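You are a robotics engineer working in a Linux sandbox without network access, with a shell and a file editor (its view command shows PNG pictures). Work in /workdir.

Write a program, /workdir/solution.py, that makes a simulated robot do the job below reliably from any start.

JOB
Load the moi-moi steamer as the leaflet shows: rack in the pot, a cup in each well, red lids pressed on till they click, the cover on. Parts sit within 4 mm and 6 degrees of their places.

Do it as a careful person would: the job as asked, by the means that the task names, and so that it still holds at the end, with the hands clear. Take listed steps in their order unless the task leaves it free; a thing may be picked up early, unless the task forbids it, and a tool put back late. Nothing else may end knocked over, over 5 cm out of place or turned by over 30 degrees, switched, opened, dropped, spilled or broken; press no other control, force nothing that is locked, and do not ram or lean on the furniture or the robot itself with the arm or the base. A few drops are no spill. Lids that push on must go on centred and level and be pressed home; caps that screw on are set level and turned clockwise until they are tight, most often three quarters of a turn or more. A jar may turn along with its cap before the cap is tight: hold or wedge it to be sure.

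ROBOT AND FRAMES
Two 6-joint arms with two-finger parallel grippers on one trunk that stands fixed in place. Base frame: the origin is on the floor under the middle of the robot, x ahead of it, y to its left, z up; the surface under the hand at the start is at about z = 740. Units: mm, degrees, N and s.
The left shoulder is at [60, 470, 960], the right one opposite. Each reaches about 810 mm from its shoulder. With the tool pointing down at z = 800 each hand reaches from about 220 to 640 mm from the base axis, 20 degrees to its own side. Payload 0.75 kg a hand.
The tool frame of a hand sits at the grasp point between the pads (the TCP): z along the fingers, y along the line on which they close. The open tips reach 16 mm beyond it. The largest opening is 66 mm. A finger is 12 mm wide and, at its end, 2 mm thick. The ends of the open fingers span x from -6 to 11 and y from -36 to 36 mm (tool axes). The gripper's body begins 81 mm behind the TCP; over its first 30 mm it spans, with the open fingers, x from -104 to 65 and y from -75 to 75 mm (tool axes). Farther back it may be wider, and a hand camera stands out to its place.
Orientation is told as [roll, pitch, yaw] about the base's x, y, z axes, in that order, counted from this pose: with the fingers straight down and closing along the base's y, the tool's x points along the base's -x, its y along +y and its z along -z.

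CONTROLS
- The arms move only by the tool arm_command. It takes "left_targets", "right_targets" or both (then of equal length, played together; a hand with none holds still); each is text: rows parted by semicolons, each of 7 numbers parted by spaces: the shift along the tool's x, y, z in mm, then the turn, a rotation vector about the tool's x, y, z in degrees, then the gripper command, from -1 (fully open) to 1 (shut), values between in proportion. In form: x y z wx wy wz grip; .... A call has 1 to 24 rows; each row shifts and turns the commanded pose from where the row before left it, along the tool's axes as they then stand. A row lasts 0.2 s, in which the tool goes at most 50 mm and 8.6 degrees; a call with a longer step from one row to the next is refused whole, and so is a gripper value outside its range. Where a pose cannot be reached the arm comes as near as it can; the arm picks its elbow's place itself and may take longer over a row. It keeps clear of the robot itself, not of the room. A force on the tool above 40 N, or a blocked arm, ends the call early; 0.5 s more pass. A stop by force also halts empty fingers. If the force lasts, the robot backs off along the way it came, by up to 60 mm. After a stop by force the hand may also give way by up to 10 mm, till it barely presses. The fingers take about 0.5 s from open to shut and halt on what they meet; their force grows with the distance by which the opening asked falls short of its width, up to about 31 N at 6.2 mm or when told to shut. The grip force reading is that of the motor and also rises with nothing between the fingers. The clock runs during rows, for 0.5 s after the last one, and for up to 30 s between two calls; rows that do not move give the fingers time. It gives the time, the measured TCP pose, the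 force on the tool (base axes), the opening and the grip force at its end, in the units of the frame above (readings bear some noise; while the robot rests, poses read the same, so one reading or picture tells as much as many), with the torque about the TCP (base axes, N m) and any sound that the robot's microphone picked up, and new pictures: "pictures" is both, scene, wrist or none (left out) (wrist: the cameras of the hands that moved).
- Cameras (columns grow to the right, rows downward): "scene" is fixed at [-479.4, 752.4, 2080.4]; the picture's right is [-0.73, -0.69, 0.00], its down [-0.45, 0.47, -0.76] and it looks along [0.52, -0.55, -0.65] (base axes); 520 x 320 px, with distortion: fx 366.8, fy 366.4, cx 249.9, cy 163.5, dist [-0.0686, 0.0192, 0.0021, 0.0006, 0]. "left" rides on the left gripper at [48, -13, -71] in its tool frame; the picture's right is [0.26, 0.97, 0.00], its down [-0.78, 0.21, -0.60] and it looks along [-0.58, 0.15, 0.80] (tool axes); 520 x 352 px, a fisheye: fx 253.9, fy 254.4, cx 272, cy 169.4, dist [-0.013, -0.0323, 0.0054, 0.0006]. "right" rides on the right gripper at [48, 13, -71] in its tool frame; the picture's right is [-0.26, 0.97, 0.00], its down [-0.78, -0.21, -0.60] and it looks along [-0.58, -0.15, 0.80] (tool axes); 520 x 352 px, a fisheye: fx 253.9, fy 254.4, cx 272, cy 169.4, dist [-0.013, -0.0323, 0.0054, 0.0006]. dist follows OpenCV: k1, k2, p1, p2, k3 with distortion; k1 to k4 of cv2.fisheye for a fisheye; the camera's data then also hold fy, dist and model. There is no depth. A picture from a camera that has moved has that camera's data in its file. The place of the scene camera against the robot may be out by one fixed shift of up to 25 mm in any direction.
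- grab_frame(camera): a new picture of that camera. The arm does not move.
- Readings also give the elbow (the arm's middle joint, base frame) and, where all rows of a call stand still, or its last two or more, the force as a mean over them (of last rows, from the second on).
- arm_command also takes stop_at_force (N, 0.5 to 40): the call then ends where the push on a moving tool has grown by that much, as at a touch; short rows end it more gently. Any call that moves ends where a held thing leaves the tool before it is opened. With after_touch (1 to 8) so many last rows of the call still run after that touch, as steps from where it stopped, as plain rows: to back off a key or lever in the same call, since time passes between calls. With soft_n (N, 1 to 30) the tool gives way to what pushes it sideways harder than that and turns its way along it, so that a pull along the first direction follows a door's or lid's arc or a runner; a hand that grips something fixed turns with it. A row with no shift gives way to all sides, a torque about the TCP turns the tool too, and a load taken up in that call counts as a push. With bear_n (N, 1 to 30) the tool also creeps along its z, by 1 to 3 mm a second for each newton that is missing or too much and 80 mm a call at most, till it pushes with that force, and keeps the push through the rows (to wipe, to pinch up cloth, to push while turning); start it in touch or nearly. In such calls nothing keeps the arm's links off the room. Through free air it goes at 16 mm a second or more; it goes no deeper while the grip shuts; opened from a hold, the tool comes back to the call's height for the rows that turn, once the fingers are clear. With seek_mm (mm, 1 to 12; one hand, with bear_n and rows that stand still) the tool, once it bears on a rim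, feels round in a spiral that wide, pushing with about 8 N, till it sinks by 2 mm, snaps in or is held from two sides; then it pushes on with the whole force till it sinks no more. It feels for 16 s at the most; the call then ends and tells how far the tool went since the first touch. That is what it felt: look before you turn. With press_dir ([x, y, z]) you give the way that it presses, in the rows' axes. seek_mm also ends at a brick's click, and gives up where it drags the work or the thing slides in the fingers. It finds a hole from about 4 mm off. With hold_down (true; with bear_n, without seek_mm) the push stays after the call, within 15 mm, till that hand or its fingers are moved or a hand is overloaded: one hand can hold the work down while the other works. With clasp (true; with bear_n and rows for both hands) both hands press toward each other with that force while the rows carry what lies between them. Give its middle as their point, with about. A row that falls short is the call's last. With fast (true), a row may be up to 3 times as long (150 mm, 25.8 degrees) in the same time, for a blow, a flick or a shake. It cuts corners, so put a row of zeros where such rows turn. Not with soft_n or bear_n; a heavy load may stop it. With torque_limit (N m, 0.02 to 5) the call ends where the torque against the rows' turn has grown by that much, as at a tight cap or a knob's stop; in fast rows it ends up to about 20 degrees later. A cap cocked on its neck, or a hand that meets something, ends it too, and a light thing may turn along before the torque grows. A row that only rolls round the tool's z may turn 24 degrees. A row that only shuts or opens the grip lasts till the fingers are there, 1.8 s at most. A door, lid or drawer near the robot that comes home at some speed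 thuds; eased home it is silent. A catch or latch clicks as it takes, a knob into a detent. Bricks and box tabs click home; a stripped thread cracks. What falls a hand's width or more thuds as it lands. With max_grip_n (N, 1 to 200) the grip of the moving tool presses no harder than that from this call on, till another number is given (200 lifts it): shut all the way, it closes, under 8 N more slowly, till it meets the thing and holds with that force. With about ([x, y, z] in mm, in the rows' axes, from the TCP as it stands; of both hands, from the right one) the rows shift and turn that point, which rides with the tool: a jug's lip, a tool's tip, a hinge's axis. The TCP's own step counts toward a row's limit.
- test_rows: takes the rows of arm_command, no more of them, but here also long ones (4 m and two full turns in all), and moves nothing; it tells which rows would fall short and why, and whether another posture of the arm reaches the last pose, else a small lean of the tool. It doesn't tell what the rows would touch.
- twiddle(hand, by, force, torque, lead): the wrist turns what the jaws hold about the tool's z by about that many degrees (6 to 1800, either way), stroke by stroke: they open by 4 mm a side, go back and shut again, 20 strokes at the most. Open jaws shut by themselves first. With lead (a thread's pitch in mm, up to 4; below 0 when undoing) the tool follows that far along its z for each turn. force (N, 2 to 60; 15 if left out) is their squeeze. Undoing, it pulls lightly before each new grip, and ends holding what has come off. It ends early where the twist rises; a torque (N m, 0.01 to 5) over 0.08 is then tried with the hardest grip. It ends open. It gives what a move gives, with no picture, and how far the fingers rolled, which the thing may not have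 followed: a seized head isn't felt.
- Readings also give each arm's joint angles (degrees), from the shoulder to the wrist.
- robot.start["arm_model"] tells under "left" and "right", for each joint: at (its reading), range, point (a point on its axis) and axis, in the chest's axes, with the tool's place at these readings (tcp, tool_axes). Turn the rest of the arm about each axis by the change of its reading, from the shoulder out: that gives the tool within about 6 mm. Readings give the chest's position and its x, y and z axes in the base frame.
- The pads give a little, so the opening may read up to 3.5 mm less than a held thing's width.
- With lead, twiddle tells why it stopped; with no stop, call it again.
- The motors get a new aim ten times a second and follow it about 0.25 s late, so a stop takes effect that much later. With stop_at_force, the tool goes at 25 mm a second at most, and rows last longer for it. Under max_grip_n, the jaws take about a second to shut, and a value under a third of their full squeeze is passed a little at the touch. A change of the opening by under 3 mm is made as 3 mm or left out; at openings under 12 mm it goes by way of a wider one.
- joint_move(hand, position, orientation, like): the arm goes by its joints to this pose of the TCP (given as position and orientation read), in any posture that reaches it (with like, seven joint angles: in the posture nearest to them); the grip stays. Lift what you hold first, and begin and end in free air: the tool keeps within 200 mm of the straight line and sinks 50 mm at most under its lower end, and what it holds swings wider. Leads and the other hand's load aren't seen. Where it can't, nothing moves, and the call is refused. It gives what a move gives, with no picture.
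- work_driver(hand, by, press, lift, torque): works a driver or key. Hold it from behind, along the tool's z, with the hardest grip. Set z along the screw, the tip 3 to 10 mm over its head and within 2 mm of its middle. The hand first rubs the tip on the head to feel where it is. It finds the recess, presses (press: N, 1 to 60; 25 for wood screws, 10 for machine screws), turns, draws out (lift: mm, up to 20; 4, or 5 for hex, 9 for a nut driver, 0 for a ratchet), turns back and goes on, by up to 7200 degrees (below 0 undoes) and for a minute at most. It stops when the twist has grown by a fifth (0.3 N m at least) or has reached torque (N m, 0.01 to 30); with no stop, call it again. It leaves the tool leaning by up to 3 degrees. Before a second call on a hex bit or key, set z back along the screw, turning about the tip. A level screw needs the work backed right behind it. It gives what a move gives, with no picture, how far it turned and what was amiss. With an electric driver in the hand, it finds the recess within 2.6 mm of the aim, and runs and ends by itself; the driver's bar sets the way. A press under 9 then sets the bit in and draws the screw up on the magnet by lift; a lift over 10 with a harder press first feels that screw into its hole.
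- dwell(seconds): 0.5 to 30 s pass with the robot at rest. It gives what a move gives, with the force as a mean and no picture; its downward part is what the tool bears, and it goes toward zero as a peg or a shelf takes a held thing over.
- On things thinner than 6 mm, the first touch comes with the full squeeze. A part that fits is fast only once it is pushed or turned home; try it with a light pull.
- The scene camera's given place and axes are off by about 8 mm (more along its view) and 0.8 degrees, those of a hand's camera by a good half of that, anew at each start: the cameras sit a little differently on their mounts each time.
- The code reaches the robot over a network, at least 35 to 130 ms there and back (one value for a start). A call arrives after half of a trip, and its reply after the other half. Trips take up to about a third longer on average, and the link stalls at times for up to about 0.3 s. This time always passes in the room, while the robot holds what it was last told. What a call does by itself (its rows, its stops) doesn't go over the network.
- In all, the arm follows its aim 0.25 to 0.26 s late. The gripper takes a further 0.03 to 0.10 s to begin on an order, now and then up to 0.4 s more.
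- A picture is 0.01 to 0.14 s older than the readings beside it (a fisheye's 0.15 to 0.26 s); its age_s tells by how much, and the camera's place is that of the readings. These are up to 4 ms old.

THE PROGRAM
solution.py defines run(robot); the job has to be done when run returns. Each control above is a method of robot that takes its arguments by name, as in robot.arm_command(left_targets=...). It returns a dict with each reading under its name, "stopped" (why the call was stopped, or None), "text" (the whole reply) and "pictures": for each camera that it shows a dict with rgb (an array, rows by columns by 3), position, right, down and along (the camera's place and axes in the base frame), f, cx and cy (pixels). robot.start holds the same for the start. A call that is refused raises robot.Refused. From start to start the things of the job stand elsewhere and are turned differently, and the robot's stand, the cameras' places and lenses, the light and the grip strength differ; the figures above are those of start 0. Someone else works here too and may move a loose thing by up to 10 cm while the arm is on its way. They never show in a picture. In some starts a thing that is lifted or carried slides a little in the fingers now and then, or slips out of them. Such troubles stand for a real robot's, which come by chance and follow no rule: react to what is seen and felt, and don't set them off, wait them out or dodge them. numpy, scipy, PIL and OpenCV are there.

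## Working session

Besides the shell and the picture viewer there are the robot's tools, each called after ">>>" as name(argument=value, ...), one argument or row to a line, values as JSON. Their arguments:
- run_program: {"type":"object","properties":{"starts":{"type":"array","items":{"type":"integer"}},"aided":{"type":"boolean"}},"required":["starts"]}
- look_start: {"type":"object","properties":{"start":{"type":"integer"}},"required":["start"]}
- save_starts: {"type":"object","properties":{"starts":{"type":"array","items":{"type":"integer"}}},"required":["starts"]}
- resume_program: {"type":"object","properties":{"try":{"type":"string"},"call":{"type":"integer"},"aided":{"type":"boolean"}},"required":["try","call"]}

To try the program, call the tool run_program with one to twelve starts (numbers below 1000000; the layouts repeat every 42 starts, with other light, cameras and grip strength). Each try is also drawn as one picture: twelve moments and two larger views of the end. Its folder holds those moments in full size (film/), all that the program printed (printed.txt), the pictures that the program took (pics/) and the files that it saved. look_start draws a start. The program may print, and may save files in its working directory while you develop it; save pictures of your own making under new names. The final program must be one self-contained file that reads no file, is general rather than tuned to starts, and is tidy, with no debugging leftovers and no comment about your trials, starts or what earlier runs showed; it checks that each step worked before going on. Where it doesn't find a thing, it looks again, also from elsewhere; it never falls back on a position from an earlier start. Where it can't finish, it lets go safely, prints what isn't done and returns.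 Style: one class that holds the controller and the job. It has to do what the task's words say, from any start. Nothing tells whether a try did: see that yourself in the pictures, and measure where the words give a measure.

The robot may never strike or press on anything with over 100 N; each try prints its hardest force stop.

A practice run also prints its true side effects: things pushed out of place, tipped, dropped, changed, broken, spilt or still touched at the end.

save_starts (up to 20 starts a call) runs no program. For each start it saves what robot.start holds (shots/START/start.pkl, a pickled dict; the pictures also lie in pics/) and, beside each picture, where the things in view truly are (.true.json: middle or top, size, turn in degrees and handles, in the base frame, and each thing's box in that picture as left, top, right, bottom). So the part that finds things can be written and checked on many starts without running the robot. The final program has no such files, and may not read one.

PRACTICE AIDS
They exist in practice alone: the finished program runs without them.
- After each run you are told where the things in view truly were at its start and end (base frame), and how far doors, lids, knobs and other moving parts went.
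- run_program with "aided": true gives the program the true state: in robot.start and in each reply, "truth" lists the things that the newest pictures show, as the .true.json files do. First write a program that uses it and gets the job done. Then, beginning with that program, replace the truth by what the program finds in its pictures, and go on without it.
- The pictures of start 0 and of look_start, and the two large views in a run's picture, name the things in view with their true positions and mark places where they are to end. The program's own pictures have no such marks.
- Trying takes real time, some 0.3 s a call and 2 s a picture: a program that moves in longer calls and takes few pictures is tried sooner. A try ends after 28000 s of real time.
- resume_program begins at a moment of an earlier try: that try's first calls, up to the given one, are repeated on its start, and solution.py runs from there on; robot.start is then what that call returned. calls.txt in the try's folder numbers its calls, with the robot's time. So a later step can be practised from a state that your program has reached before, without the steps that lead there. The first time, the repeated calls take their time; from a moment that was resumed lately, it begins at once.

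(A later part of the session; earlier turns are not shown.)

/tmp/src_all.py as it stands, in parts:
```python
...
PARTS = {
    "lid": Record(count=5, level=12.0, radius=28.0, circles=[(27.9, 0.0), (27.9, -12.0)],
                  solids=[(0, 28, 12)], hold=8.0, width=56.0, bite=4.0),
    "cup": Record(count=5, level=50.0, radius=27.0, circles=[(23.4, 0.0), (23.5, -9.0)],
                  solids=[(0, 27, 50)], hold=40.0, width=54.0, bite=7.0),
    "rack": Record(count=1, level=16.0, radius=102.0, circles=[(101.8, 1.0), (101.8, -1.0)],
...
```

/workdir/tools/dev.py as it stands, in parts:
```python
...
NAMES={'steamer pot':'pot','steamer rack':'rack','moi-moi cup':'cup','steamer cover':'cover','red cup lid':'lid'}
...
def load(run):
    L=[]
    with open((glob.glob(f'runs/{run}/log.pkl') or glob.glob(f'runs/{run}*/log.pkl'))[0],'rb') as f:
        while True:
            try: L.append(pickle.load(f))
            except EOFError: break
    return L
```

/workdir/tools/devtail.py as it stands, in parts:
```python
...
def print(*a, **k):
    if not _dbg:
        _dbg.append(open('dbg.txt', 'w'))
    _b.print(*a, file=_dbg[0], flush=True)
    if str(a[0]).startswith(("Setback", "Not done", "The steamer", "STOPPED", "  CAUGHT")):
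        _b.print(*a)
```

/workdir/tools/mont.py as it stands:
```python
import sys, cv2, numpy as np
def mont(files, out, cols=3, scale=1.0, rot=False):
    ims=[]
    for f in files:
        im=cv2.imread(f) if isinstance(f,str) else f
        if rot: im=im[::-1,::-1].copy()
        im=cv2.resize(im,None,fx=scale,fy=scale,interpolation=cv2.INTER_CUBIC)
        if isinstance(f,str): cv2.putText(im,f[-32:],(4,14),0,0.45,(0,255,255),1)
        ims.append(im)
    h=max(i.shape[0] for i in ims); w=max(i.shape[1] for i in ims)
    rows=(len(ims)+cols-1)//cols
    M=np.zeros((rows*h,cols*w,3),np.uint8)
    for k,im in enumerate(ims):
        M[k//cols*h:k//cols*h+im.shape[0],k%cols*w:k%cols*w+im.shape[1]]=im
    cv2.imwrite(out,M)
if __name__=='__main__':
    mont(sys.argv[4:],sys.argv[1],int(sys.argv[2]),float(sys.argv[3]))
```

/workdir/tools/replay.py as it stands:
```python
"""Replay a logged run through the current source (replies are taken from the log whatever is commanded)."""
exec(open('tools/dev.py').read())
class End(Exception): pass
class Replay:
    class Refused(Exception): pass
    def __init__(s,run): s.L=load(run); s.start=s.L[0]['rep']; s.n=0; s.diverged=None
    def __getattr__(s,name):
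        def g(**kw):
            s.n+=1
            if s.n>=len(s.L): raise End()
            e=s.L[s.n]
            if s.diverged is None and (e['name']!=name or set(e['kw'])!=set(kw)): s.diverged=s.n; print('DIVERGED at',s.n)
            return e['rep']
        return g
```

```bash
cd /workdir && cat src/i_look.py src/j_hand.py
```

```text
    # ------------------------------------------------------------------ taking stock

    def loose(self, kind):
        """The parts of this kind that are not in their places."""
        return [part for part in self.parts if part.kind == kind and not part.placed]

    def seated(self, kind, well=None):
        """The part of this kind that is in its place, or None."""
        return next((part for part in self.parts if part.kind == kind and part.placed and part.well == well), None)

    def pot(self):
        for part in self.loose("pot"):
            return part
        raise Setback("the pot was not found")

    def steamer(self):
        """The pot and all that is in it."""
        return [part for part in self.parts if part.seat or part.kind == "pot"]

    def rack_error(self):
        """How far the rack in the pot is from its middle, and by how much it is turned from its place."""
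        rack = self.seated("rack")
        return (rack.p - rack.seat.p) * [1, 1, 0], wrap(self.rack_turn - FIRST_WELL, 72.0)

    def well_bearing(self, well):
        return self.pot().yaw + FIRST_WELL + self.rack_error()[1] + 72 * well

    def well_place(self, well):
        """Where a cup in this well belongs."""
        return self.seated("rack").p + WELL_ORBIT * radial(self.well_bearing(well)) + SEAT["cup"]

    def sweep(self):
        """Pictures of the whole table by both hands, each time from other places."""
        views = []
        for arm in self.arms:
            for x, y, z, yaw, lean in np.add(SURVEY, SURVEY_SHIFTS[self.sweeps % len(SURVEY_SHIFTS)]):
                self.travel(arm, np.array([x, y * arm.side, z], float), aim(yaw * arm.side, lean), picture=True)
                views.append(self.fresh_view(arm))
            if not self.sweeps:
                self.gather_small(views[-len(SURVEY):], 15.0)
        self.sweeps += 1
        return views

    def survey(self):
        """Map the table anew. If a part is missing, look again from elsewhere."""
        views = []
        for _ in range(2):
            views += self.sweep()
            self.take_stock(views)
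            if all(sum(part.kind == kind for part in self.parts) >= PARTS[kind].count for kind in PARTS):
                break

    def take_stock(self, views):
        """Find all parts in these pictures of the table, then look into the pot."""
        steamer = [part for part in self.steamer() if part.kind != "cover"]
        small = self.gather_small(views, 3.0)
        self.parts = self.find_large(views, ["pot", "rack", "cover"])
        covered = len(self.closed) == 5 and not self.loose("cover")
        if covered:
            self.parts = steamer
        self.parts += [part for part in small if apart(part.p, self.pot().p) > PARTS["pot"].radius + 15]
        self.table = sum(self.from_above(view, view.colour["table"], TABLE_Z) for view in views) > 0.9
        self.table &= GRID[..., 0] > STAND_X
        for part in self.parts:
            self.table |= off_line(GRID, part.p, part.p) < PARTS[part.kind].radius + 12
        print("survey", " ".join(f"{p.kind}({p.p[0]:.0f},{p.p[1]:.0f})" for p in self.parts))  # dbg
        if covered:
            self.find_cover()
        elif not self.loose("rack") or apart(self.pot().p, STATION) < 60:
            self.find_pot(self.pot().p)

    def look(self, arm):
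        """Take in the newest picture and calibrate on the known parts that it shows."""
        view = self.fresh_view(arm)
        hidden = [part.seat for part in self.parts if part.kind in ("lid", "cover")]
        for part in self.parts:
            if part not in hidden and (part.placed or not part.seat):
                holes = part.kind == "rack" and part.placed
                fit = self.refit(view, part.kind, part.p, 4.0, turn(2, part.yaw if holes else 0.0), holes=holes)
                if fit:
                    self.add_sighting(view, part, fit)
        self.calibrate(1)
        self.update_pose(view)
        return view

    def look_down_on(self, p):
        """A picture from above this place by each hand."""
        views = []
        for arm in self.arms:
            yaw = bearing(p - arm.shoulder) + SURVEY_SHIFTS[(self.sweeps - 1) % len(SURVEY_SHIFTS)][3]
            self.travel(arm, np.r_[(p - 70 * radial(yaw))[:2], TABLE_Z + 240], aim(yaw, -8), picture=True)
            views.append(self.look(arm))
        return views

    def fit_rack(self, view, p, yaw=None):
        """The rack's fit near p, with its x axis toward one of the wells, or None."""
        fit = self.lock_holes(view, p, 8, np.arange(0.0, 60.0, 1.5) if yaw is None else yaw + np.arange(-4.5, 5, 1.5))
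        if not fit or fit.share < 0.12:
            return None
        if yaw is None:
            fit.R = max((fit.R @ turn(2, angle) for angle in range(0, 360, 60)),
                        key=lambda R: self.well_contrast(view, fit.p, R))
        return fit

    def enter(self, kind, fits, seat=None, well=None):
        """Put a part on the map by its fits, given as pairs of view and fit; None if there is no fit."""
        fits = [(view, fit) for view, fit in fits if fit]
        if not fits:
            return None
        best = max((fit for _, fit in fits), key=lambda fit: fit.share)
        part = self.new_part(kind, best.p, seat, bearing(best.R[:, 0]) if seat else None, well)
        if seat and kind == "lid":
            part.placed = well in self.closed
        elif seat and kind != "rack":
            off = best.p - (self.well_place(well) if kind == "cup" else seat.p + SEAT[kind])
            part.placed = np.hypot(*off[:2]) < 4.5 and abs(off[2]) < 5 and tilt_of(best.R) < 6
            print("  seat", kind, off, round(tilt_of(best.R), 1), round(best.share, 2), part.placed)  # dbg
        self.parts.append(part)
        if seat and not part.placed:
            part.p = best.p
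        else:
            for view, fit in fits:
                self.add_sighting(view, part, fit)
        return part

    def find_pot(self, near):
        """Find the pot and what is in it anew."""
        self.parts = [part for part in self.parts if part not in self.steamer()]
        views = self.look_down_on(near)
        self.parts += self.find_large(views, ["pot"])
        pot = self.pot()
        for view in views:
            self.update_pose(view)
        pot.yaw = self.handle_bearing(views, pot)
        if not self.loose("rack"):
            self.inspect(pot, views)
        print("pot", pot.p, pot.yaw, [(p.kind, p.well) for p in self.steamer()[1:]], self.rack_error() if self.seated("rack") else "")  # dbg

    def inspect(self, pot, views):
        """Find what the pot holds. A lid hides its cup, and many lids may hide the rack."""
        yaw = None if self.rack_turn is None else pot.yaw + self.rack_turn
        rack = self.enter("rack", [(view, self.fit_rack(view, pot.p + SEAT["rack"], yaw)) for view in views], pot)
        if not rack:
            if not self.closed:
                return
            rack = self.new_part("rack", pot.p, pot, yaw)
            self.parts.append(rack)
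        self.rack_turn = rack.yaw - pot.yaw
        for well in range(5):
            cup = self.new_part("cup", self.well_place(well), rack, well=well)
            lids = [(view, self.seek(view, "lid", cup.p + SEAT["lid"])) for view in views]
            if self.enter("lid", lids, cup, well) or well in self.closed:
                self.parts.append(cup)
            else:
                self.enter("cup", [(view, self.seek(view, "cup", cup.p)) for view in views], rack, well)
        self.calibrate()

    def find_cover(self):
        """Find the cover on the pot, where it hides the lids."""
        pot = self.pot()
        views = self.look_down_on(pot.p)
        if not any(s.part.kind == "lid" for view in views for s in view.shot.sightings):
            self.enter("cover", [(view, self.seek(view, "cover", pot.p + SEAT["cover"])) for view in views], pot)

    # ------------------------------------------------------------------ handling

    def aim_at(self, arm, part):
        """The fit of the part that the hand is about to take."""
        view = self.look(arm)
        fit = self.fit_rack(view, part.p, part.yaw) if part.kind == "rack" else self.seek(view, part.kind, part.p)
        if not fit:
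            raise Setback(f"a {part.kind} is not where it was")
        print("  aim", fit.p - part.p, round(fit.share, 2), round(tilt_of(fit.R), 1), len(view.shot.sightings))  # dbg
        return fit

    def grasp(self, arm, part, R, shift=0.0, tolerance=2.0):
        """Shut the fingers on a part, with the tool's axes at R. A shift draws the part aside by that much."""
        kind, shape = part.kind, PARTS[part.kind]
        self.tries.append((part.p, R))
        self.travel(arm, self.grip_place(kind, part.p, R) + 75 * UP, R, picture=True)
        fit = self.aim_at(arm, part)
        if self.move(arm, self.grip_place(kind, fit.p, R) + 30 * UP, R, step=20.0, picture=True):
            raise Setback("the hand met something")
        fit = self.aim_at(arm, part)
        if not self.line_up(arm, self.grip_point(kind), self.held_at(kind, fit.p + shift), tolerance):
            raise Setback("the hand met something")
        tool = self.tool_pose(arm)
        width = self.set_opening(arm, 0.0)
        print("  grip", tool.p + tool.R @ self.grip_point(kind) - fit.p - (shape.hold - shape.level) * UP, width, self.reply[arm.hand + "_gripper_force"])  # dbg
        if abs(width - shape.width) > 6:
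            self.set_opening(arm, WIDEST)
            raise Setback(f"the fingers missed a {kind}")
        return Record(kind=kind, p=(fit.p - tool.p) @ tool.R * [1, 0, 1], R=tool.R.T @ turn(2, bearing(fit.R[:, 0])),
                      home=part.p, yaw=bearing(R[:, 1]) - 90)

    def pick(self, arm, part, R):
        """Take a part with the tool's axes at R and lift it."""
        arm.load = self.grasp(arm, part, R)
        self.parts.remove(part)
        tool = self.tool_pose(arm)
        self.move(arm, tool.p + 30 * UP, tool.R, step=12.0, picture=True)
        self.check_load(self.look(arm))

    def fit_load(self, view, kind, p, R):
        """The fit of a held part that was at p, R and may have slid down in the fingers, or None."""
        holes = kind == "rack"
        slides = [self.fit(view, kind, p - drop * UP, R, [0.3, 0.3, 2.0, 0.2, 0.2, 0.5], (4, 3, 2), holes)
                  for drop in range(0, 16, 3)]
        slid = max(filter(None, slides), key=lambda fit: fit.share - 0.004 * (p - fit.p)[2], default=None)
        if slid and slid.share > (0.3 if kind in ("lid", "cup") else 0.1):
            p, fits = slid.p, [(slid.share, slid)]
        else:
            fits = []
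        for doubt, leeway, bonus in ((2.5, 3.0, 0.02), (5.0, 10.0, -0.03)):
            fit = self.refit(view, kind, p, doubt, R, leeway, holes)
            if fit and fit.agree > 0.88:
                fits.append((fit.share + bonus, fit))
        return max(fits, key=lambda pair: pair[0])[1] if fits else None

    def check_load(self, view):
        """Find how the load sits in the fingers."""
        load, tool = view.arm.load, view.tool
        if view.width < 0.6 * PARTS[load.kind].width:
            view.arm.load = None
            raise Setback(f"a {load.kind} slipped from the fingers")
        p, R = tool.p + tool.R @ load.p, tool.R @ load.R
        fit = self.fit_load(view, load.kind, p, R)
        if fit:
            print("  load", fit.p - p, angle_of(fit.R @ R.T), round(fit.share, 2), round(fit.agree, 2), view.width)  # dbg
            load.p, load.R = (fit.p - tool.p) @ tool.R, tool.R.T @ fit.R
        else: print("  LOAD not fitted", view.width)  # dbg

    @staticmethod
    def upright(arm, yaw):
        """Tool axes that hold the load upright, with the camera looking toward `yaw`."""
        axes = arm.load.R.T
        return turn(2, yaw + 90 - bearing(axes[:, 1])) @ axes

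    def carry(self, arm, p, yaw, far=False):
        """Bring the load to p, over everything if that is far, and look."""
        R = self.upright(arm, yaw)
        if far:
            self.travel(arm, p - R @ arm.load.p, R, picture=True)
        elif self.move(arm, p - R @ arm.load.p, R, step=15.0, picture=True):
            raise Setback("the load met something")
        view = self.look(arm)
        self.check_load(view)
        return view

    def land(self, arm, goal):
        """Lower the load till it rests. Returns how far above the goal that is."""
        point = arm.load.p
        if self.descend(arm, point, goal + 2.5 * UP):
            self.glide(arm, point, goal - UP)
        self.bear(arm, point, 8.0)
        print("   down", self.place_of(arm, point) - goal, self.force_on(arm))  # dbg
        return self.place_of(arm, point)[2] - goal[2]

    def put(self, arm, place, yaw, heights, tolerance, marks=()):
        """Bring the load to rest at a place of the map, corrected by these landmarks.

        It is carried to the first of three heights above the place, aimed from the second
        and lined up at the third. If it catches on something, it is lifted and aimed anew.
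        """
        high, aiming, entry = heights
        for tries in range(4):
            self.carry(arm, place + high * UP, yaw, far=not tries)
            view = self.carry(arm, place + aiming * UP, yaw)
            goal = self.as_seen(view, place, marks) if marks else place
            if goal is None:
                raise Setback("the pot is not where it was")
            print("  seen", goal - place, [s.part.kind for s in view.shot.sightings if s.part in marks])  # dbg
            if self.line_up(arm, arm.load.p, goal + entry * UP, tolerance) and self.land(arm, goal) < 2 + tolerance:
                return
            print("  CAUGHT")  # dbg
            self.bear(arm, arm.load.p, 0.0)
        raise Setback(f"a {arm.load.kind} does not go into its place")

    def let_go(self, arm, opening=WIDEST):
        """Ease off, open, rise, and return the picture from there."""
        self.bear(arm, np.zeros(3), 0.0)
        self.set_opening(arm, opening)
        arm.load = None
        tool = self.tool_pose(arm)
        self.move(arm, tool.p + 60 * UP, tool.R, step=15.0, still=0)
        arm.opening = WIDEST
        self.send(arm, [], picture=True)
        return self.look(arm)

    def leave(self, arm, seat=None, well=None):
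        """Let go of the load, and put it on the map once it is seen to stand there."""
        kind, p = arm.load.kind, self.place_of(arm, arm.load.p)
        view = self.let_go(arm)
        fit = self.seek(view, kind, self.new_part(kind, p, seat).p)
        part = self.enter(kind, [(view, fit)], seat, well)
        if not part:
            raise Setback(f"a {kind} does not stand where it was set down")
        print("  noted", fit.p - p, round(fit.share, 2), round(tilt_of(fit.R), 1))  # dbg
        self.calibrate(1)
        return part

    def set_down(self, arm, spot, yaw):
        self.put(arm, spot, yaw, (65, 35, 10), 3.0)
        return self.leave(arm)

    def set_aside(self, part, way):
        """Move a part to a free spot within easy reach."""
        for spot in self.free_spots(part.kind, part.p, way, but=part):
            plan = self.plan(part, spot, LEANS)
            if plan:
                print("aside", part.kind, part.p, spot, plan.arm.hand, plan.lean, plan.take, plan.put)  # dbg
                self.pick(plan.arm, part, aim(plan.take, plan.lean))
                return self.set_down(plan.arm, spot, plan.put)
        raise Setback(f"a {part.kind} cannot be moved to a free spot")

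    def drag_pot(self, goal):
        """Hook the shut fingers inside the pot's wall and draw it toward the goal."""
        pot, steamer = self.pot(), self.steamer()
        way = radial(bearing(goal - pot.p))
        tip = np.array([3.0, 0.0, 16.0])
        hooks = []
        for arm, lean, yaw, depth in product(self.arms, LEANS, ALL_YAWS, (35, 28, 22, 16)):
            R, first = aim(yaw, lean), pot.p + 68 * way - depth * UP
            if abs(wrap(yaw - bearing(-way))) > 90 or not self.reaches(arm, first + 40 * UP - R @ tip, R):
                continue
            gap = self.clearance(first - R @ tip, R, 0.0, steamer)
            end = np.r_[goal[:2], first[2]] + (68 + self.clearance(first - R @ tip, R, 0.0, [pot])) * way
            if gap > 7 and self.reaches(arm, end + 25 * way - R @ tip, R, 6.0):
                cost = abs(wrap(yaw - bearing(-way))) / 5 + lean - depth + apart(arm.shoulder, first) / 20
                hooks.append(Record(cost=cost, arm=arm, R=R, first=first, end=end))
        hook = next((hook for hook in sorted(hooks, key=lambda hook: hook.cost)
                     if self.spares_body(hook.arm, hook.end + 20 * way - hook.R @ tip, hook.R)), None)
        if not hook:
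            raise Setback("the pot is out of reach")
        arm, R, first = hook.arm, hook.R, hook.first
        print("drag", arm.hand, pot.p, goal, hook.end, 180 - tilt_of(R), bearing(R[:, 1]) - 90)  # dbg
        self.travel(arm, first + 85 * UP - R @ tip, R, picture=True)
        place = first + self.aim_at(arm, pot).p - pot.p
        self.set_opening(arm, 0.0)
        self.parts = [part for part in self.parts if part not in steamer]
        lead = np.zeros(3)
        while not self.move(arm, place + lead - R @ tip, R, step=12.0, still=0):
            tool = self.tool_pose(arm)
            behind = place - tool.p - tool.R @ tip
            lead += 0.5 * behind
            left = (hook.end - place + behind) @ way
            print("      drag", behind, lead, self.force_on(arm))  # dbg
            if left < 4 or np.linalg.norm(lead) > 60:
                break
            place += (hook.end - place) * min(25 / (apart(place, hook.end) + 1e-9), 1)
        tool = self.tool_pose(arm)
        self.move(arm, tool.p - 10 * way, R, step=15.0, still=0)
        self.move(arm, tool.p - 10 * way + 60 * UP, R, step=15.0, still=0)
        self.set_opening(arm, WIDEST)
        self.find_pot(goal)
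```

```bash
cd /workdir && cat src/k_job.py src/z_run.py; cat tools/inject.py; cat tools/where.py; cat tools/dev.py; cat tools/edit.py
```

```text
    # ------------------------------------------------------------------ the job

    def bring_pot(self):
        way = self.pot_way()
        for part in self.in_the_way(way):
            self.set_aside(part, way)
        self.drag_pot(way[1])

    def fetch(self, kind, goal, yaws):
        """Take a loose part of this kind in a grip that suits the goal. Returns the plan."""
        parts = sorted(self.loose(kind),
                       key=lambda part: (not part.seat, len(self.tries_at(part.p)) // 2, apart(part.p, goal)))
        if not parts:
            raise Setback(f"a {kind} was not found")
        for part in parts[:1] if parts[0].seat else parts:
            plan = self.plan(part, goal, (15, 22), yaws)
            if plan:
                break
        else:
            part = self.set_aside(parts[0], [STATION, STATION])
            plan = self.plan(part, goal, (15, 22), yaws)
        if not plan:
            raise Setback(f"a {kind} cannot be brought to its place")
        print("fetch", kind, part.p, goal, plan.arm.hand, plan.lean, plan.take, plan.put)  # dbg
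        self.pick(plan.arm, part, aim(plan.take, plan.lean))
        return plan

    def load_rack(self):
        pot = self.pot()
        place = pot.p + SEAT["rack"]
        plan = self.fetch("rack", place, ALL_YAWS)
        arm = plan.arm
        held = bearing(self.upright(arm, 0.0) @ arm.load.R[:, 0])
        yaws = pot.yaw + FIRST_WELL - held + 72 * np.arange(5)
        best = self.best_yaw(arm, "rack", place, plan.lean, yaws, 30.0, self.parts)
        if not best:
            raise Setback("the rack cannot be turned to suit the pot")
        self.put(arm, place, best[1], (130, 82, 14), 1.5, [pot])
        self.rack_turn = bearing(self.tool_pose(arm).R @ arm.load.R[:, 0]) - pot.yaw
        self.let_go(arm)
        self.find_pot(pot.p)

    def centre_rack(self):
        """Pinch the rack's knob where it belongs, which draws the rack there, and turn it true."""
        rack, (offset, twist) = self.seated("rack"), self.rack_error()
        self.rack_slack = min(self.rack_slack + 0.5, 4.0)
        plan = self.plan(rack, rack.p, LEANS[:4], bearing(offset) + np.array([90.0, -90.0]), anywhere=False)
        if not plan:
            raise Setback("the rack's knob is out of reach")
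        arm = plan.arm
        print("centre", arm.hand, plan.lean, plan.put)  # dbg
        arm.opening = 34.0
        grip = self.grasp(arm, rack, aim(plan.put, plan.lean), -offset, 0.9)
        if abs(twist) > 2:
            tool = self.tool_pose(arm)
            R = turn(2, -twist) @ tool.R
            self.move(arm, tool.p + (tool.R - R) @ grip.p, R)
            self.rack_turn -= twist
        self.parts = [part for part in self.parts if not part.seat]
        self.let_go(arm, 34.0)
        self.find_pot(rack.p)

    def well_yaws(self, well):
        """The ways to face at a well: outward, so that the fingers pass between the cups."""
        return self.well_bearing(well) + np.arange(-28.0, 29.0, 4.0)

    def load_cup(self, well):
        self.rack_slack = max(self.rack_slack, 3.2)
        plan = self.fetch("cup", self.well_place(well), self.well_yaws(well))
        self.put(plan.arm, self.well_place(well), plan.put, (95, 48, WELL_DEPTH + 5), 1.1, self.steamer())
        self.leave(plan.arm, self.seated("rack"), well)

    def press_home(self, arm, point):
        """Press a lid harder and harder till it clicks."""
        for force in (12, 16, 19, 22, 25, 28, 31, 34):
            if self.clicks or self.bear(arm, point, force):
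                break
            print("   press", force, self.place_of(arm, point), self.force_on(arm))  # dbg
        self.bear(arm, point, 8.0)
        return self.clicks > 0

    def load_lid(self, well):
        cup = self.seated("cup", well)
        plan = self.fetch("lid", cup.p + SEAT["lid"], self.well_yaws(well))
        self.clicks = 0
        self.put(plan.arm, cup.p + SEAT["lid"], plan.put, (85, 43, 14), 1.0, self.steamer())
        if self.press_home(plan.arm, plan.arm.load.p):
            self.closed.add(well)
        self.leave(plan.arm, cup, well)
        if len(self.closed) == 5:
            self.find_pot(self.pot().p)

    def load_cover(self):
        pot = self.pot()
        plan = self.fetch("cover", pot.p + SEAT["cover"], ALL_YAWS)
        self.put(plan.arm, pot.p + SEAT["cover"], plan.put, (75, 42, 14), 1.0)
        self.leave(plan.arm, pot)

    def tasks(self):
        """What is not yet done, in order, each with the step that does it."""
        tasks = []
        if not self.seated("rack"):
            tasks.append(("the rack is not in the pot", self.load_rack))
        elif np.linalg.norm(self.rack_error()[0]) > self.rack_slack or abs(self.rack_error()[1]) > 1.5 * self.rack_slack:
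            tasks.append(("the rack is off its place", self.centre_rack))
        tasks += [(f"well {well + 1} has no cup", partial(self.load_cup, well))
                  for well in range(5) if not self.seated("cup", well)]
        tasks += [(f"no lid has clicked onto cup {well + 1}", partial(self.load_lid, well))
                  for well in range(5) if well not in self.closed]
        if not self.seated("cover"):
            tasks.append(("the cover is not on", self.load_cover))
        return tasks

    def empty_hand(self, arm):
        """Put back what the hand holds, or else lower it till it rests, and open the hand."""
        if arm.load:
            with suppress(Setback):
                self.set_down(arm, arm.load.home, arm.load.yaw)
        if arm.load:
            self.land(arm, self.new_part(arm.load.kind, self.place_of(arm, arm.load.p)).p)
            self.let_go(arm)
        if arm.opening < WIDEST:
            self.rise(arm)
            self.set_opening(arm, WIDEST)

    def work(self):
        for arm in self.arms:
            self.calibrate_mount(self.make_view(arm, self.robot.start["pictures"][arm.hand]))
        setbacks, mapped = 0, False
        for _ in range(60):
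            if not self.tasks() or setbacks > 9:
                break
            try:
                if not mapped:
                    for arm in self.arms:
                        self.empty_hand(arm)
                    self.survey()
                    mapped = True
                elif apart(self.pot().p, STATION) > 32 and len(self.closed) < 5:
                    self.bring_pot()
                else:
                    self.tasks()[0][1]()
            except (Setback, self.robot.Refused) as trouble:
                print("Setback:", trouble)
                setbacks, mapped = setbacks + 1, False
        for arm in self.arms:
            with suppress(Setback, self.robot.Refused):
                self.empty_hand(arm)
                self.park(arm)
        undone = "; ".join(text for text, _ in self.tasks())
        print(f"Not done: {undone}" if undone else "The steamer is loaded.")


def run(robot):
    Steamer(robot).work()
import pickle,sys
plan=eval(sys.argv[1])
keys={tuple(pickle.load(open(f'/workdir/shots/{n}/start.pkl','rb'))['left_position']):v for n,v in plan.items()}
open('/tmp/tail.py','w').write('''

_PLAN = %r
def run(robot):
    s = Steamer(robot)
    what = _PLAN.get(tuple(robot.start["left_position"]))
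    print("Setback-free note: scenario", what)
    if what and what[0] == "drop":
        _, kind, count, where = what
        state = dict(n=0)
        put, line_up, land = s.put, s.line_up, s.land
        def drop(arm):
            state["armed"] = False
            s.set_opening(arm, WIDEST); arm.load = None
            tool = s.tool_pose(arm)
            s.move(arm, tool.p + 20 * UP, tool.R, picture=True)
            raise Setback("INJECTED drop")
        def put2(arm, place, yaw, heights, tolerance, marks=()):
            if arm.load.kind == kind and tolerance < 3:
                state["n"] += 1
                state["armed"] = state["n"] == count
                if state["armed"] and where == "high":
                    s.carry(arm, place + heights[0] * UP, yaw, far=True); drop(arm)
            return put(arm, place, yaw, heights, tolerance, marks)
        def line_up2(arm, *a):
            if state.get("armed") and where == "aim": drop(arm)
            return line_up(arm, *a)
        def land2(arm, *a):
            if state.get("armed") and where == "entry": drop(arm)
            return land(arm, *a)
        s.put, s.line_up, s.land = put2, line_up2, land2
    if what and what[0] == "drag":
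        _, name, count, goal = what
        f = getattr(s, name); state = dict(n=0)
        def g(*a):
            f(*a); state["n"] += 1
            if state["n"] == count:
                print("Setback-free note: INJECTED drag")
                s.drag_pot(np.array(goal, float))
        setattr(s, name, g)
    if what and what[0] == "wall":
        _, kind, near, goal = what
        bring = s.bring_pot
        def bring2():
            s.bring_pot = bring
            part = min(s.loose(kind), key=lambda part: apart(part.p, near))
            arm = s.arms[int(goal[1] < 0)]
            arm.load = s.grasp(arm, part, aim(180, 33), np.array([8.0, 0, 0]), 1.2)
            s.parts.remove(part)
            tool = s.tool_pose(arm)
            s.move(arm, tool.p + 30 * UP, tool.R, step=12.0, picture=True)
            s.check_load(s.look(arm))
            s.set_down(arm, np.array([goal[0], goal[1], part.p[2]], float), 180)
            raise Setback("INJECTED wall")
        s.bring_pot = bring2
    s.work()
''' % keys)
"""replay a run with the solution it was run with; save the views at each Setback / marked event"""
import sys,pickle,glob,io,contextlib,numpy as np,cv2
sys.path.insert(0,'tools')
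exec(open('tools/replay.py').read())
def replay(run,own=True,hook=None,quiet=True):
    g={}
    src=open((glob.glob(f'runs/{run}/solution.py') or glob.glob(f'runs/{run}*/solution.py'))[0]).read() if own else open('/tmp/src_all.py').read()
    src=src.split('\nclass _Rec')[0]
    exec(compile(src,'sol','exec'),g)
    r=Replay(run); S=g['Steamer']; s=S(r); ev=[]; last={}
    of=S.fresh_view
    def fv(self,arm):
        v=of(self,arm); v.n=r.n; last['v']=v; return v
    S.fresh_view=fv
    import copy
    def pr(*a,**k):
        t=' '.join(str(x) for x in a)
        if not quiet: print(r.n,t)
        if any(w in t for w in ('Setback','LOAD','CAUGHT','STOPPED')):
            ev.append(Record(n=r.n,text=t,v=last.get('v'),parts=[copy.copy(p) for p in s.parts],load=[copy.copy(a.load) for a in s.arms]))
    g['print']=pr
    if hook: hook(g,s,r)
    g['Steamer']=lambda robot: s
    try: g['run'](r) if own else s.work()
    except End: pass
    return s,ev
if __name__=='__main__':
    s,ev=replay(sys.argv[1]); ims=[]
    for e in ev:
        print(e.n,e.text[:100],e.v.n)
        im=draw(e.v,scale=1)
        for p in e.parts:
            if ((p.p-e.v.eye)@e.v.axes)[2]>0:
                for u in s.pixels(e.v,p.p+PARTS[p.kind].circles[0][0]*radial(ALL_YAWS)): cv2.circle(im,tuple(u.round().astype(int).tolist()),1,(0,255,0),-1)
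        cv2.putText(im,f'{e.n} {e.text[:50]}',(2,12),0,.4,(255,255,255)); ims.append(im)
    ims=ims[:6]
    while len(ims)%2: ims.append(ims[0]*0)
    cv2.imwrite('view/a.png',np.vstack([np.hstack(ims[i:i+2]) for i in range(0,len(ims),2)]))
    for e in ev: e.v.arm=Record(hand=e.v.arm.hand); e.v.shot=None
    pickle.dump([dict(n=e.n,text=e.text,v=vars(e.v),parts=[(p.kind,p.p) for p in e.parts],load=[l and vars(l) for l in e.load]) for e in ev],open('/tmp/ev.pkl','wb'))
import sys,pickle,glob,json,time,numpy as np,cv2
sys.path.insert(0,'tools')
src=''.join(open(f).read() for f in sorted(glob.glob('src/[a-y]_*.py')))
open('/tmp/src_all.py','w').write(src)
exec(compile(src,'/tmp/src_all.py','exec'))
from mont import mont
np.set_printoptions(suppress=True,linewidth=170,precision=2)
NAMES={'steamer pot':'pot','steamer rack':'rack','moi-moi cup':'cup','steamer cover':'cover','red cup lid':'lid'}
def bare(start):
    s=Steamer.__new__(Steamer); s.reply=start; s.arms=[s.make_arm(h) for h in HANDS]; s.shots=[]; s.parts=[]; return s
def start(n): return pickle.load(open(f'shots/{n}/start.pkl','rb'))
def truth(n): return json.load(open(glob.glob(f'shots/{n}/pics/*scene*.true.json')[0]))['things']
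def draw(v,fits=(),scale=2,gamma=.8):
    im=(255*(v.rgb/255)**gamma).astype(np.uint8)[...,::-1]; im=cv2.resize(im,None,fx=scale,fy=scale,interpolation=cv2.INTER_CUBIC)
    for c in cv2.findContours(v.clear,cv2.RETR_LIST,cv2.CHAIN_APPROX_NONE)[0]: cv2.polylines(im,[(c*scale).astype(np.int32)],True,(0,255,255),1)
    for f in fits:
        for u in f.raw[1]: cv2.circle(im,tuple(((u+.5)*scale-.5).round().astype(int)),1,(0,255,0),-1)
    return im
def views_of(n,path,skip=0):
    s=bare(start(n)); V=[]
    for a in s.arms:
        v=s.make_view(a,s.reply['pictures'][a.hand]); s.calibrate_mount(v)
        V.append(s.make_view(a,s.reply['pictures'][a.hand])); V[-1].truth=truth(n)
    L=[e for e in pickle.load(open(path,'rb')) if e['rep'].get('pictures')][skip:]
    for e in L:
        s.reply=e['rep']
        for a in s.arms:
            if a.hand in e['rep']['pictures']:
                v=s.make_view(a,e['rep']['pictures'][a.hand]); v.truth=e['rep'].get('truth'); V.append(v)
    return s,V
def load(run):
    L=[]
    with open((glob.glob(f'runs/{run}/log.pkl') or glob.glob(f'runs/{run}*/log.pkl'))[0],'rb') as f:
        while True:
            try: L.append(pickle.load(f))
            except EOFError: break
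    return L
def sub(f,a,b,n=1):
    s=open('/workdir/src/'+f).read(); assert s.count(a)>=1,(f,a); s=s.replace(a,b) if n==0 else s.replace(a,b,n); open('/workdir/src/'+f,'w').write(s)
def between(f,a,b,new):
    s=open('/workdir/src/'+f).read(); i=s.index(a); j=s.index(b,i) if b else len(s); open('/workdir/src/'+f,'w').write(s[:i]+new+s[j:])
```

```bash
cd /workdir && sed -i 's/        if any(w in t for w in (.Setback.,.LOAD.,.CAUGHT.,.STOPPED.)):/        if last and any(w in t for w in ("Setback","LOAD","CAUGHT","STOPPED")):/' tools/where.py && ls runs | tail -14 && timeout 550 python3 tools/where.py 032_start37 2>&1 | tail -40
```

```text
027_start32
027_start34
032_start1012
032_start16
032_start26
032_start33
032_start34
032_start35
032_start36
032_start37
032_start38
032_start39
032_start5
032_start8
776   LOAD not fitted 51.2 776
789   CAUGHT 776
791   LOAD not fitted 51.2 791
792   LOAD not fitted 51.2 792
799   CAUGHT 792
801   LOAD not fitted 51.1 801
802   LOAD not fitted 51.1 802
811   CAUGHT 802
813   LOAD not fitted 51.1 813
814   LOAD not fitted 51.1 814
822   CAUGHT 814
887   LOAD not fitted 53.2 887
890   CAUGHT 887
893   LOAD not fitted 51.6 893
896   CAUGHT 893
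898   LOAD not fitted 51.2 898
899   LOAD not fitted 51.2 899
899 Setback: the pot is not where it was 899
902   LOAD not fitted 51.2 902
903   LOAD not fitted 51.2 903
995   CAUGHT 992
1000   CAUGHT 998
1002   LOAD not fitted 51.2 1002
1003   LOAD not fitted 51.2 1003
1003 Setback: the pot is not where it was 1003
1006   LOAD not fitted 51.2 1006
1007   LOAD not fitted 51.2 1007
1083   CAUGHT 1079
1085   LOAD not fitted 50.8 1085
1086   LOAD not fitted 50.8 1086
1088   CAUGHT 1086
1090   LOAD not fitted 50.8 1090
1091   LOAD not fitted 50.8 1091
1093   CAUGHT 1091
1095   LOAD not fitted 50.8 1095
1096   LOAD not fitted 50.8 1096
1098   CAUGHT 1096
1099 Setback: a cup does not go into its place 1096
1102   LOAD not fitted 50.8 1102
1103   LOAD not fitted 50.8 1103
```

View /workdir/view/a.png

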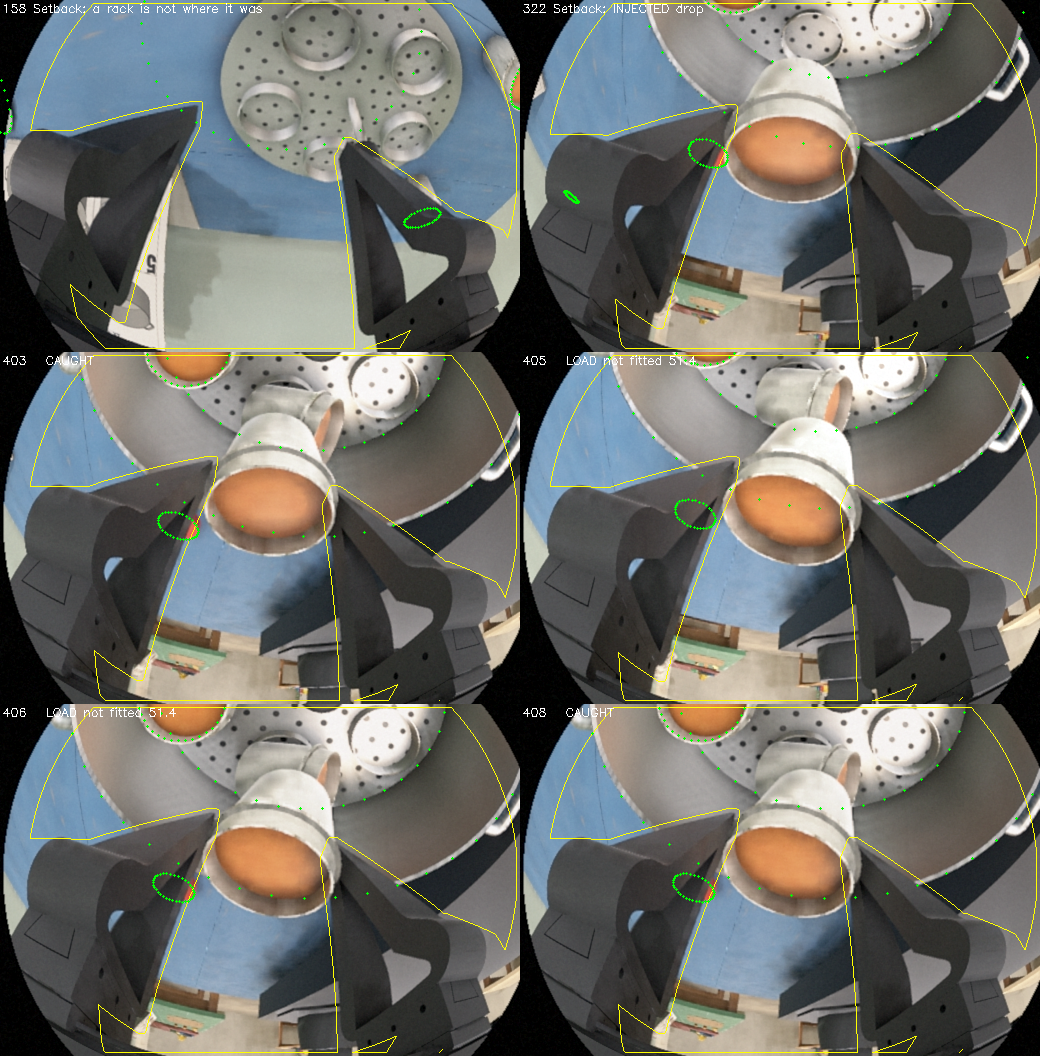

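```bash
cd /workdir && grep -v "miss\|press\|  aim\|  seen\|  grip\|   down\|  load\|drag " runs/032_start37/dbg.txt | head -60; cat tools/replay.py; cat tools/t27.py
```

```text
Setback-free note: scenario ('drop', 'cup', 4, 'high')
survey cover(596,-155) rack(591,352) pot(537,111) lid(317,78) cup(741,540) cup(544,546) cup(372,494) cup(360,392) cup(308,191) lid(328,-159) lid(307,-45) lid(628,-380) lid(342,-285)
aside lid [317.39  77.8  752.03] [392. 272. 752.] left 15 -40.0 -30.0
  noted [0.95 0.1  0.2 ] 0.96 0.4
aside lid [ 328.11 -158.78  752.02] [ 280. -196.  752.] right 15 50.0 50.0
  noted [-0.13 -0.01 -0.31] 0.72 0.1
aside lid [307.5  -44.99 752.02] [ 400. -192.  752.] right 15 60.0 40.0
    again
    again
    again
  noted [ 1.87  1.72 -0.37] 0.74 0.1
pot [331.22  10.12 840.  ] 6.5 [] 
fetch rack [591.48 351.03 755.75] [331.22  10.12 760.8 ] left 15 -10.0 -60.0
Setback: a rack is not where it was
survey cover(595,-155) rack(629,412) pot(331,10) lid(393,271) cup(742,540) cup(545,545) cup(372,493) cup(360,392) cup(308,191) lid(402,-191) lid(342,-285) lid(282,-194) lid(628,-380)
pot [331.16  10.18 840.02] 6.0 [] 
fetch rack [628.51 411.5  755.89] [331.16  10.18 760.82] left 15 0.0 -60.0
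pot [331.1   10.17 840.02] 5.5 [('rack', None)] (array([ 0.81,  0.05, -0.  ]), np.float64(-0.056648993982207685))
fetch cup [307.61 190.98 790.11] [299.38 -44.88 809.81] left 15 -50.0 239.4433510060178
    again
  seat cup [ 0.87 -0.76  1.11] 0.2 0.8 True
  noted [ 0.46 -0.51  0.47] 0.8 0.2
fetch cup [360.39 392.03 790.07] [374.14 -38.24 809.69] left 15 -20.0 311.4433510060178
    again
  seat cup [ 1.67 -0.67  1.28] 0.1 0.89 True
  noted [ 1.02 -1.03  0.64] 0.89 0.1
fetch cup [372.   493.13 790.1 ] [390.66  35.12 809.64] left 15 10.0 383.4433510060178
  seat cup [-0.2  -0.68  1.37] 0.3 0.94 True
  noted [-0.05 -0.06  0.62] 0.94 0.3
fetch cup [544.54 544.9  790.09] [325.95  73.34 809.57] left 15 10.0 455.4433510060178
Setback: INJECTED drop
survey cover(595,-155) pot(331,10) cup(742,539) lid(393,271) lid(627,-380) lid(282,-193) lid(402,-191) lid(342,-286)
  seat cup [ 1.01 -0.65  0.85] 0.2 0.97 True
  seat cup [ 1.25 -0.76  0.3 ] 0.3 1.0 True
  seat cup [ 0.06 -0.29  0.34] 0.5 1.0 True
pot [330.9    9.66 840.02] 6.5 [('rack', None), ('cup', 0), ('cup', 1), ('cup', 2)] (array([ 1.38, -0.28, -0.  ]), np.float64(-1.117007633559524))
survey cover(595,-155) pot(331,10) cup(742,539) lid(393,271) lid(627,-380) lid(282,-194) lid(402,-191) lid(342,-286)
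  seat cup [ 1.16 -0.78  1.04] 0.2 0.98 True
  seat cup [ 1.18 -0.39  0.32] 0.3 1.0 True
  seat cup [-0.49 -0.06  0.45] 0.1 1.0 True
pot [331.     9.68 840.02] 6.5 [('rack', None), ('cup', 0), ('cup', 1), ('cup', 2)] (array([ 1.43, -0.3 , -0.  ]), np.float64(-1.1871572973135471))
aside cup [741.76 539.42 790.09] [588. 516. 790.] left 28 10.0 10.0
  noted [0.98 0.79 0.53] 0.94 0.3
fetch cup [590.55 514.57 790.02] [326.5   73.1  809.72] left 15 10.0 455.31284270268645
  CAUGHT
  LOAD not fitted 51.4
  LOAD not fitted 51.4
  CAUGHT
  LOAD not fitted 51.4
  LOAD not fitted 51.4
  CAUGHT
  CAUGHT
Setback: a cup does not go into its place
  noted [-0.16 -0.47  2.64] 0.88 0.1
survey cover(595,-155) pot(331,10) lid(393,271) cup(591,514) lid(402,-191) lid(342,-285) lid(282,-194) lid(627,-380)
  seat cup [ 1.19 -0.59  1.09] 0.1 0.86 True
  seat cup [ 1.17 -0.24  0.56] 0.2 0.98 True
  seat cup [ 0.18 -0.37  0.24] 0.3 1.0 True
pot [330.9    9.79 840.01] 6.0 [('rack', None), ('cup', 0), ('cup', 1), ('cup', 2)] (array([ 1.55, -0.43, -0.  ]), np.float64(-0.5953641715925642))
survey cover(595,-155) pot(331,10) lid(393,271) cup(591,514) lid(402,-191) lid(342,-285) lid(282,-194) lid(628,-380)
"""Replay a logged run through the current source (replies are taken from the log whatever is commanded)."""
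exec(open('tools/dev.py').read())
class End(Exception): pass
class Replay:
    class Refused(Exception): pass
    def __init__(s,run): s.L=load(run); s.start=s.L[0]['rep']; s.n=0; s.diverged=None
    def __getattr__(s,name):
        def g(**kw):
            s.n+=1
            if s.n>=len(s.L): raise End()
            e=s.L[s.n]
            if s.diverged is None and (e['name']!=name or set(e['kw'])!=set(kw)): s.diverged=s.n; print('DIVERGED at',s.n)
            return e['rep']
        return g
exec(open('tools/dev.py').read())
L=load(sys.argv[1]); a,b=int(sys.argv[2]),int(sys.argv[3]); h=sys.argv[4]
ims=[]
for i in range(a,b):
    e=L[i]; r=e['rep']
    if e['name']!='arm_command': continue
    tr=[(t['name'],t.get('middle')) for t in (r.get('truth') or [])] if isinstance(r.get('truth'),list) else r.get('truth')
    print(i,r['time_s'],r.get(h+'_position'),r.get(h+'_orientation'),r.get(h+'_ft_force'),r.get(h+'_grip_width'),r.get(h+'_gripper_force'),r.get('heard'),r['stopped'])
    if h in (r.get('pictures') or {}):
        im=np.asarray(r['pictures'][h]['rgb'])[...,::-1].copy(); cv2.putText(im,str(i),(2,14),0,.5,(255,255,255)); ims.append(im)
        if len(sys.argv)>5: print('    ',r.get('truth'))
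ims=ims[:6]
while len(ims)%2: ims.append(ims[0]*0)
cv2.imwrite('view/b.png',np.vstack([np.hstack(ims[i:i+2]) for i in range(0,len(ims),2)]))
```

```bash
cd /workdir && for d in runs/032_start*; do echo "== $d $(head -1 $d/dbg.txt)"; grep "Setback:\|Not done\|The steamer\|STOPPED" $d/dbg.txt | sort | uniq -c | head -8; done; grep -n "INJECTED wall" -B12 -A22 runs/032_start16/dbg.txt | cut -c1-200
```

```text
== runs/032_start1012 Setback-free note: scenario None
      1 The steamer is loaded.
== runs/032_start16 Setback-free note: scenario ('wall', 'lid', (240, -104), (179, -136))
      1 STOPPED out of reach ["right hand out of reach, approached as far as the arm can: row 3 (row 3: the arm would meet the robot's body; short by 8.0 mm and 0.0 degrees)"]
      1 Setback: the arm was stopped on its way
      1 The steamer is loaded.
== runs/032_start26 Setback-free note: scenario None
      1 The steamer is loaded.
== runs/032_start33 Setback-free note: scenario None
      1 STOPPED stopped in row 6 (left hand): the held thing left the tool; the commanded pose is now the measured one []
      1 Setback: a part slipped from the fingers
      1 Setback: a rack is not where it was
      1 The steamer is loaded.
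== runs/032_start34 Setback-free note: scenario None
      1 Setback: a cup is not where it was
      1 The steamer is loaded.
== runs/032_start35 Setback-free note: scenario ('drop', 'lid', 3, 'high')
      1 Setback: INJECTED drop
      1 The steamer is loaded.
== runs/032_start36 Setback-free note: scenario None
      1 STOPPED stopped in row 3 (left hand): the held thing left the tool; the commanded pose is now the measured one []
      1 STOPPED stopped in row 6 (left hand): the held thing left the tool; the commanded pose is now the measured one []
      2 Setback: a part slipped from the fingers
      1 The steamer is loaded.
== runs/032_start37 Setback-free note: scenario ('drop', 'cup', 4, 'high')
      1 Not done: well 4 has no cup; well 5 has no cup; no lid has clicked onto cup 1; no lid has clicked onto cup 2; no lid has clicked onto cup 3; no lid has clicked onto cup 4; no lid has clicked onto cup 5; the cover is not on
      1 Setback: INJECTED drop
      6 Setback: a cup does not go into its place
      1 Setback: a rack is not where it was
      2 Setback: the pot is not where it was
== runs/032_start38 Setback-free note: scenario None
      1 Setback: a lid is not where it was
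      1 The steamer is loaded.
== runs/032_start39 Setback-free note: scenario ('wall', 'cup', (250, 200), (196, 230))
      1 Not done: well 5 has no cup; no lid has clicked onto cup 1; no lid has clicked onto cup 2; no lid has clicked onto cup 3; no lid has clicked onto cup 4; no lid has clicked onto cup 5; the cover is not on
      1 STOPPED out of reach ["left hand out of reach, approached as far as the arm can: row 3 (row 3: the arm would meet the robot's body; short by 6.0 mm and 1.0 degrees)"]
      1 STOPPED stopped in row 6 (right hand): the held thing left the tool; the commanded pose is now the measured one []
      8 Setback: a cup was not found
      1 Setback: a part slipped from the fingers
      1 Setback: the load met something
== runs/032_start5 Setback-free note: scenario None
      1 The steamer is loaded.
== runs/032_start8 Setback-free note: scenario None
      1 The steamer is loaded.
```

```bash
cd /workdir && cat > tools/t50.py <<'E'
exec(open('tools/dev.py').read())
import collections
X=collections.defaultdict(list)
for n in range(40):
    seen={}
    for f in glob.glob(f'shots/{n}/pics/*.true.json'):
        for t in json.load(open(f))['things']:
            k=NAMES.get(t['name'].rstrip(' 0123456789'))
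            if k and 'middle' in t: seen[(k,tuple(np.round(t['middle'][:2],-1)))]=t['middle']
    for (k,_),m in seen.items(): X[k].append(m[:2])
rng=np.random.default_rng(0)
for k,v in X.items():
    v=np.array(v); e=v[:,0]-PARTS[k].radius
    d=rng.uniform(50,100,(len(v),400))*np.cos(rng.uniform(0,6.283,(len(v),400)))
    print(k,len(v),'min edge',np.sort(e)[:8].round(),'P(edge<185 after move)',((e[:,None]+d)<185).mean().round(3),'P(<165)',((e[:,None]+d)<165).mean().round(3))
E
python3 tools/t50.py; cat runs/02[57]_start*/dbg.txt runs/032_start*/dbg.txt runs/02[14]_start*/dbg.txt | grep "not where it was" | sort | uniq -c; ls -d runs/02[1457]_start* runs/032_start* | wc -l
```

```text
     10 Setback: a cover is not where it was
      5 Setback: a cup is not where it was
      6 Setback: a lid is not where it was
      2 Setback: a rack is not where it was
      2 Setback: the pot is not where it was
51
```

```bash
cd /workdir && ls shots/3/pics; python3 -c "
import json,glob
for f in glob.glob('shots/3/pics/*.true.json'):
    for t in json.load(open(f))['things'][:4]: print(t)
"
```

```text
000_left.json
000_left.png
000_left.true.json
000_right.json
000_right.png
000_right.true.json
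000_scene.json
000_scene.png
000_scene.true.json
{'name': 'steamer pot', 'centre': [550.0, 150.0, 790.0], 'size': [289.0, 224.0, 100.0], 'yaw': 0.0, 'tilt': 0, 'foot_top_z': [740.0, 840.0], 'box': [155, 178, 186, 220]}
{'name': 'steamer rack', 'centre': [596.0, 401.0, 782.0], 'size': [204.0, 204.0, 84.0], 'yaw': -88.0, 'tilt': 0, 'foot_top_z': [740.0, 824.0], 'box': [114, 211, 156, 241]}
{'name': 'moi-moi cup', 'centre': [440.0, 301.0, 765.0], 'size': [54.0, 54.0, 50.0], 'yaw': -93.0, 'tilt': 0, 'foot_top_z': [740.0, 790.0], 'box': [165, 221, 176, 235]}
{'name': 'moi-moi cup', 'centre': [318.0, 354.0, 765.0], 'size': [54.0, 54.0, 50.0], 'yaw': -53.0, 'tilt': 0, 'foot_top_z': [740.0, 790.0], 'box': [173, 239, 185, 254]}
{'name': 'steamer pot', 'centre': [550.0, 150.0, 790.0], 'size': [289.0, 224.0, 100.0], 'yaw': 0.0, 'tilt': 0, 'foot_top_z': [740.0, 840.0], 'box': [372, 98, 469, 235]}
{'name': 'steamer rack', 'centre': [596.0, 401.0, 782.0], 'size': [204.0, 204.0, 84.0], 'yaw': -88.0, 'tilt': 0, 'foot_top_z': [740.0, 824.0], 'box': [498, 116, 528, 139]}
{'name': 'moi-moi cup', 'centre': [440.0, 301.0, 765.0], 'size': [54.0, 54.0, 50.0], 'yaw': -93.0, 'tilt': 0, 'foot_top_z': [740.0, 790.0], 'box': [478, 86, 513, 127]}
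{'name': 'moi-moi cup', 'centre': [318.0, 354.0, 765.0], 'size': [54.0, 54.0, 50.0], 'yaw': -53.0, 'tilt': 0, 'foot_top_z': [740.0, 790.0], 'box': [489, 14, 531, 71]}
{'name': 'steamer pot', 'centre': [550.0, 150.0, 790.0], 'size': [289.0, 224.0, 100.0], 'yaw': 0.0, 'tilt': 0, 'foot_top_z': [740.0, 840.0], 'box': [149, 84, 263, 242]}
{'name': 'steamer rack', 'centre': [596.0, 401.0, 782.0], 'size': [204.0, 204.0, 84.0], 'yaw': -88.0, 'tilt': 0, 'foot_top_z': [740.0, 824.0], 'box': [271, 160, 352, 238]}
{'name': 'moi-moi cup', 'centre': [440.0, 301.0, 765.0], 'size': [54.0, 54.0, 50.0], 'yaw': -93.0, 'tilt': 0, 'foot_top_z': [740.0, 790.0], 'box': [285, 103, 322, 144]}
{'name': 'moi-moi cup', 'centre': [318.0, 354.0, 765.0], 'size': [54.0, 54.0, 50.0], 'yaw': -53.0, 'tilt': 0, 'foot_top_z': [740.0, 790.0], 'box': [343, 41, 387, 83]}
```

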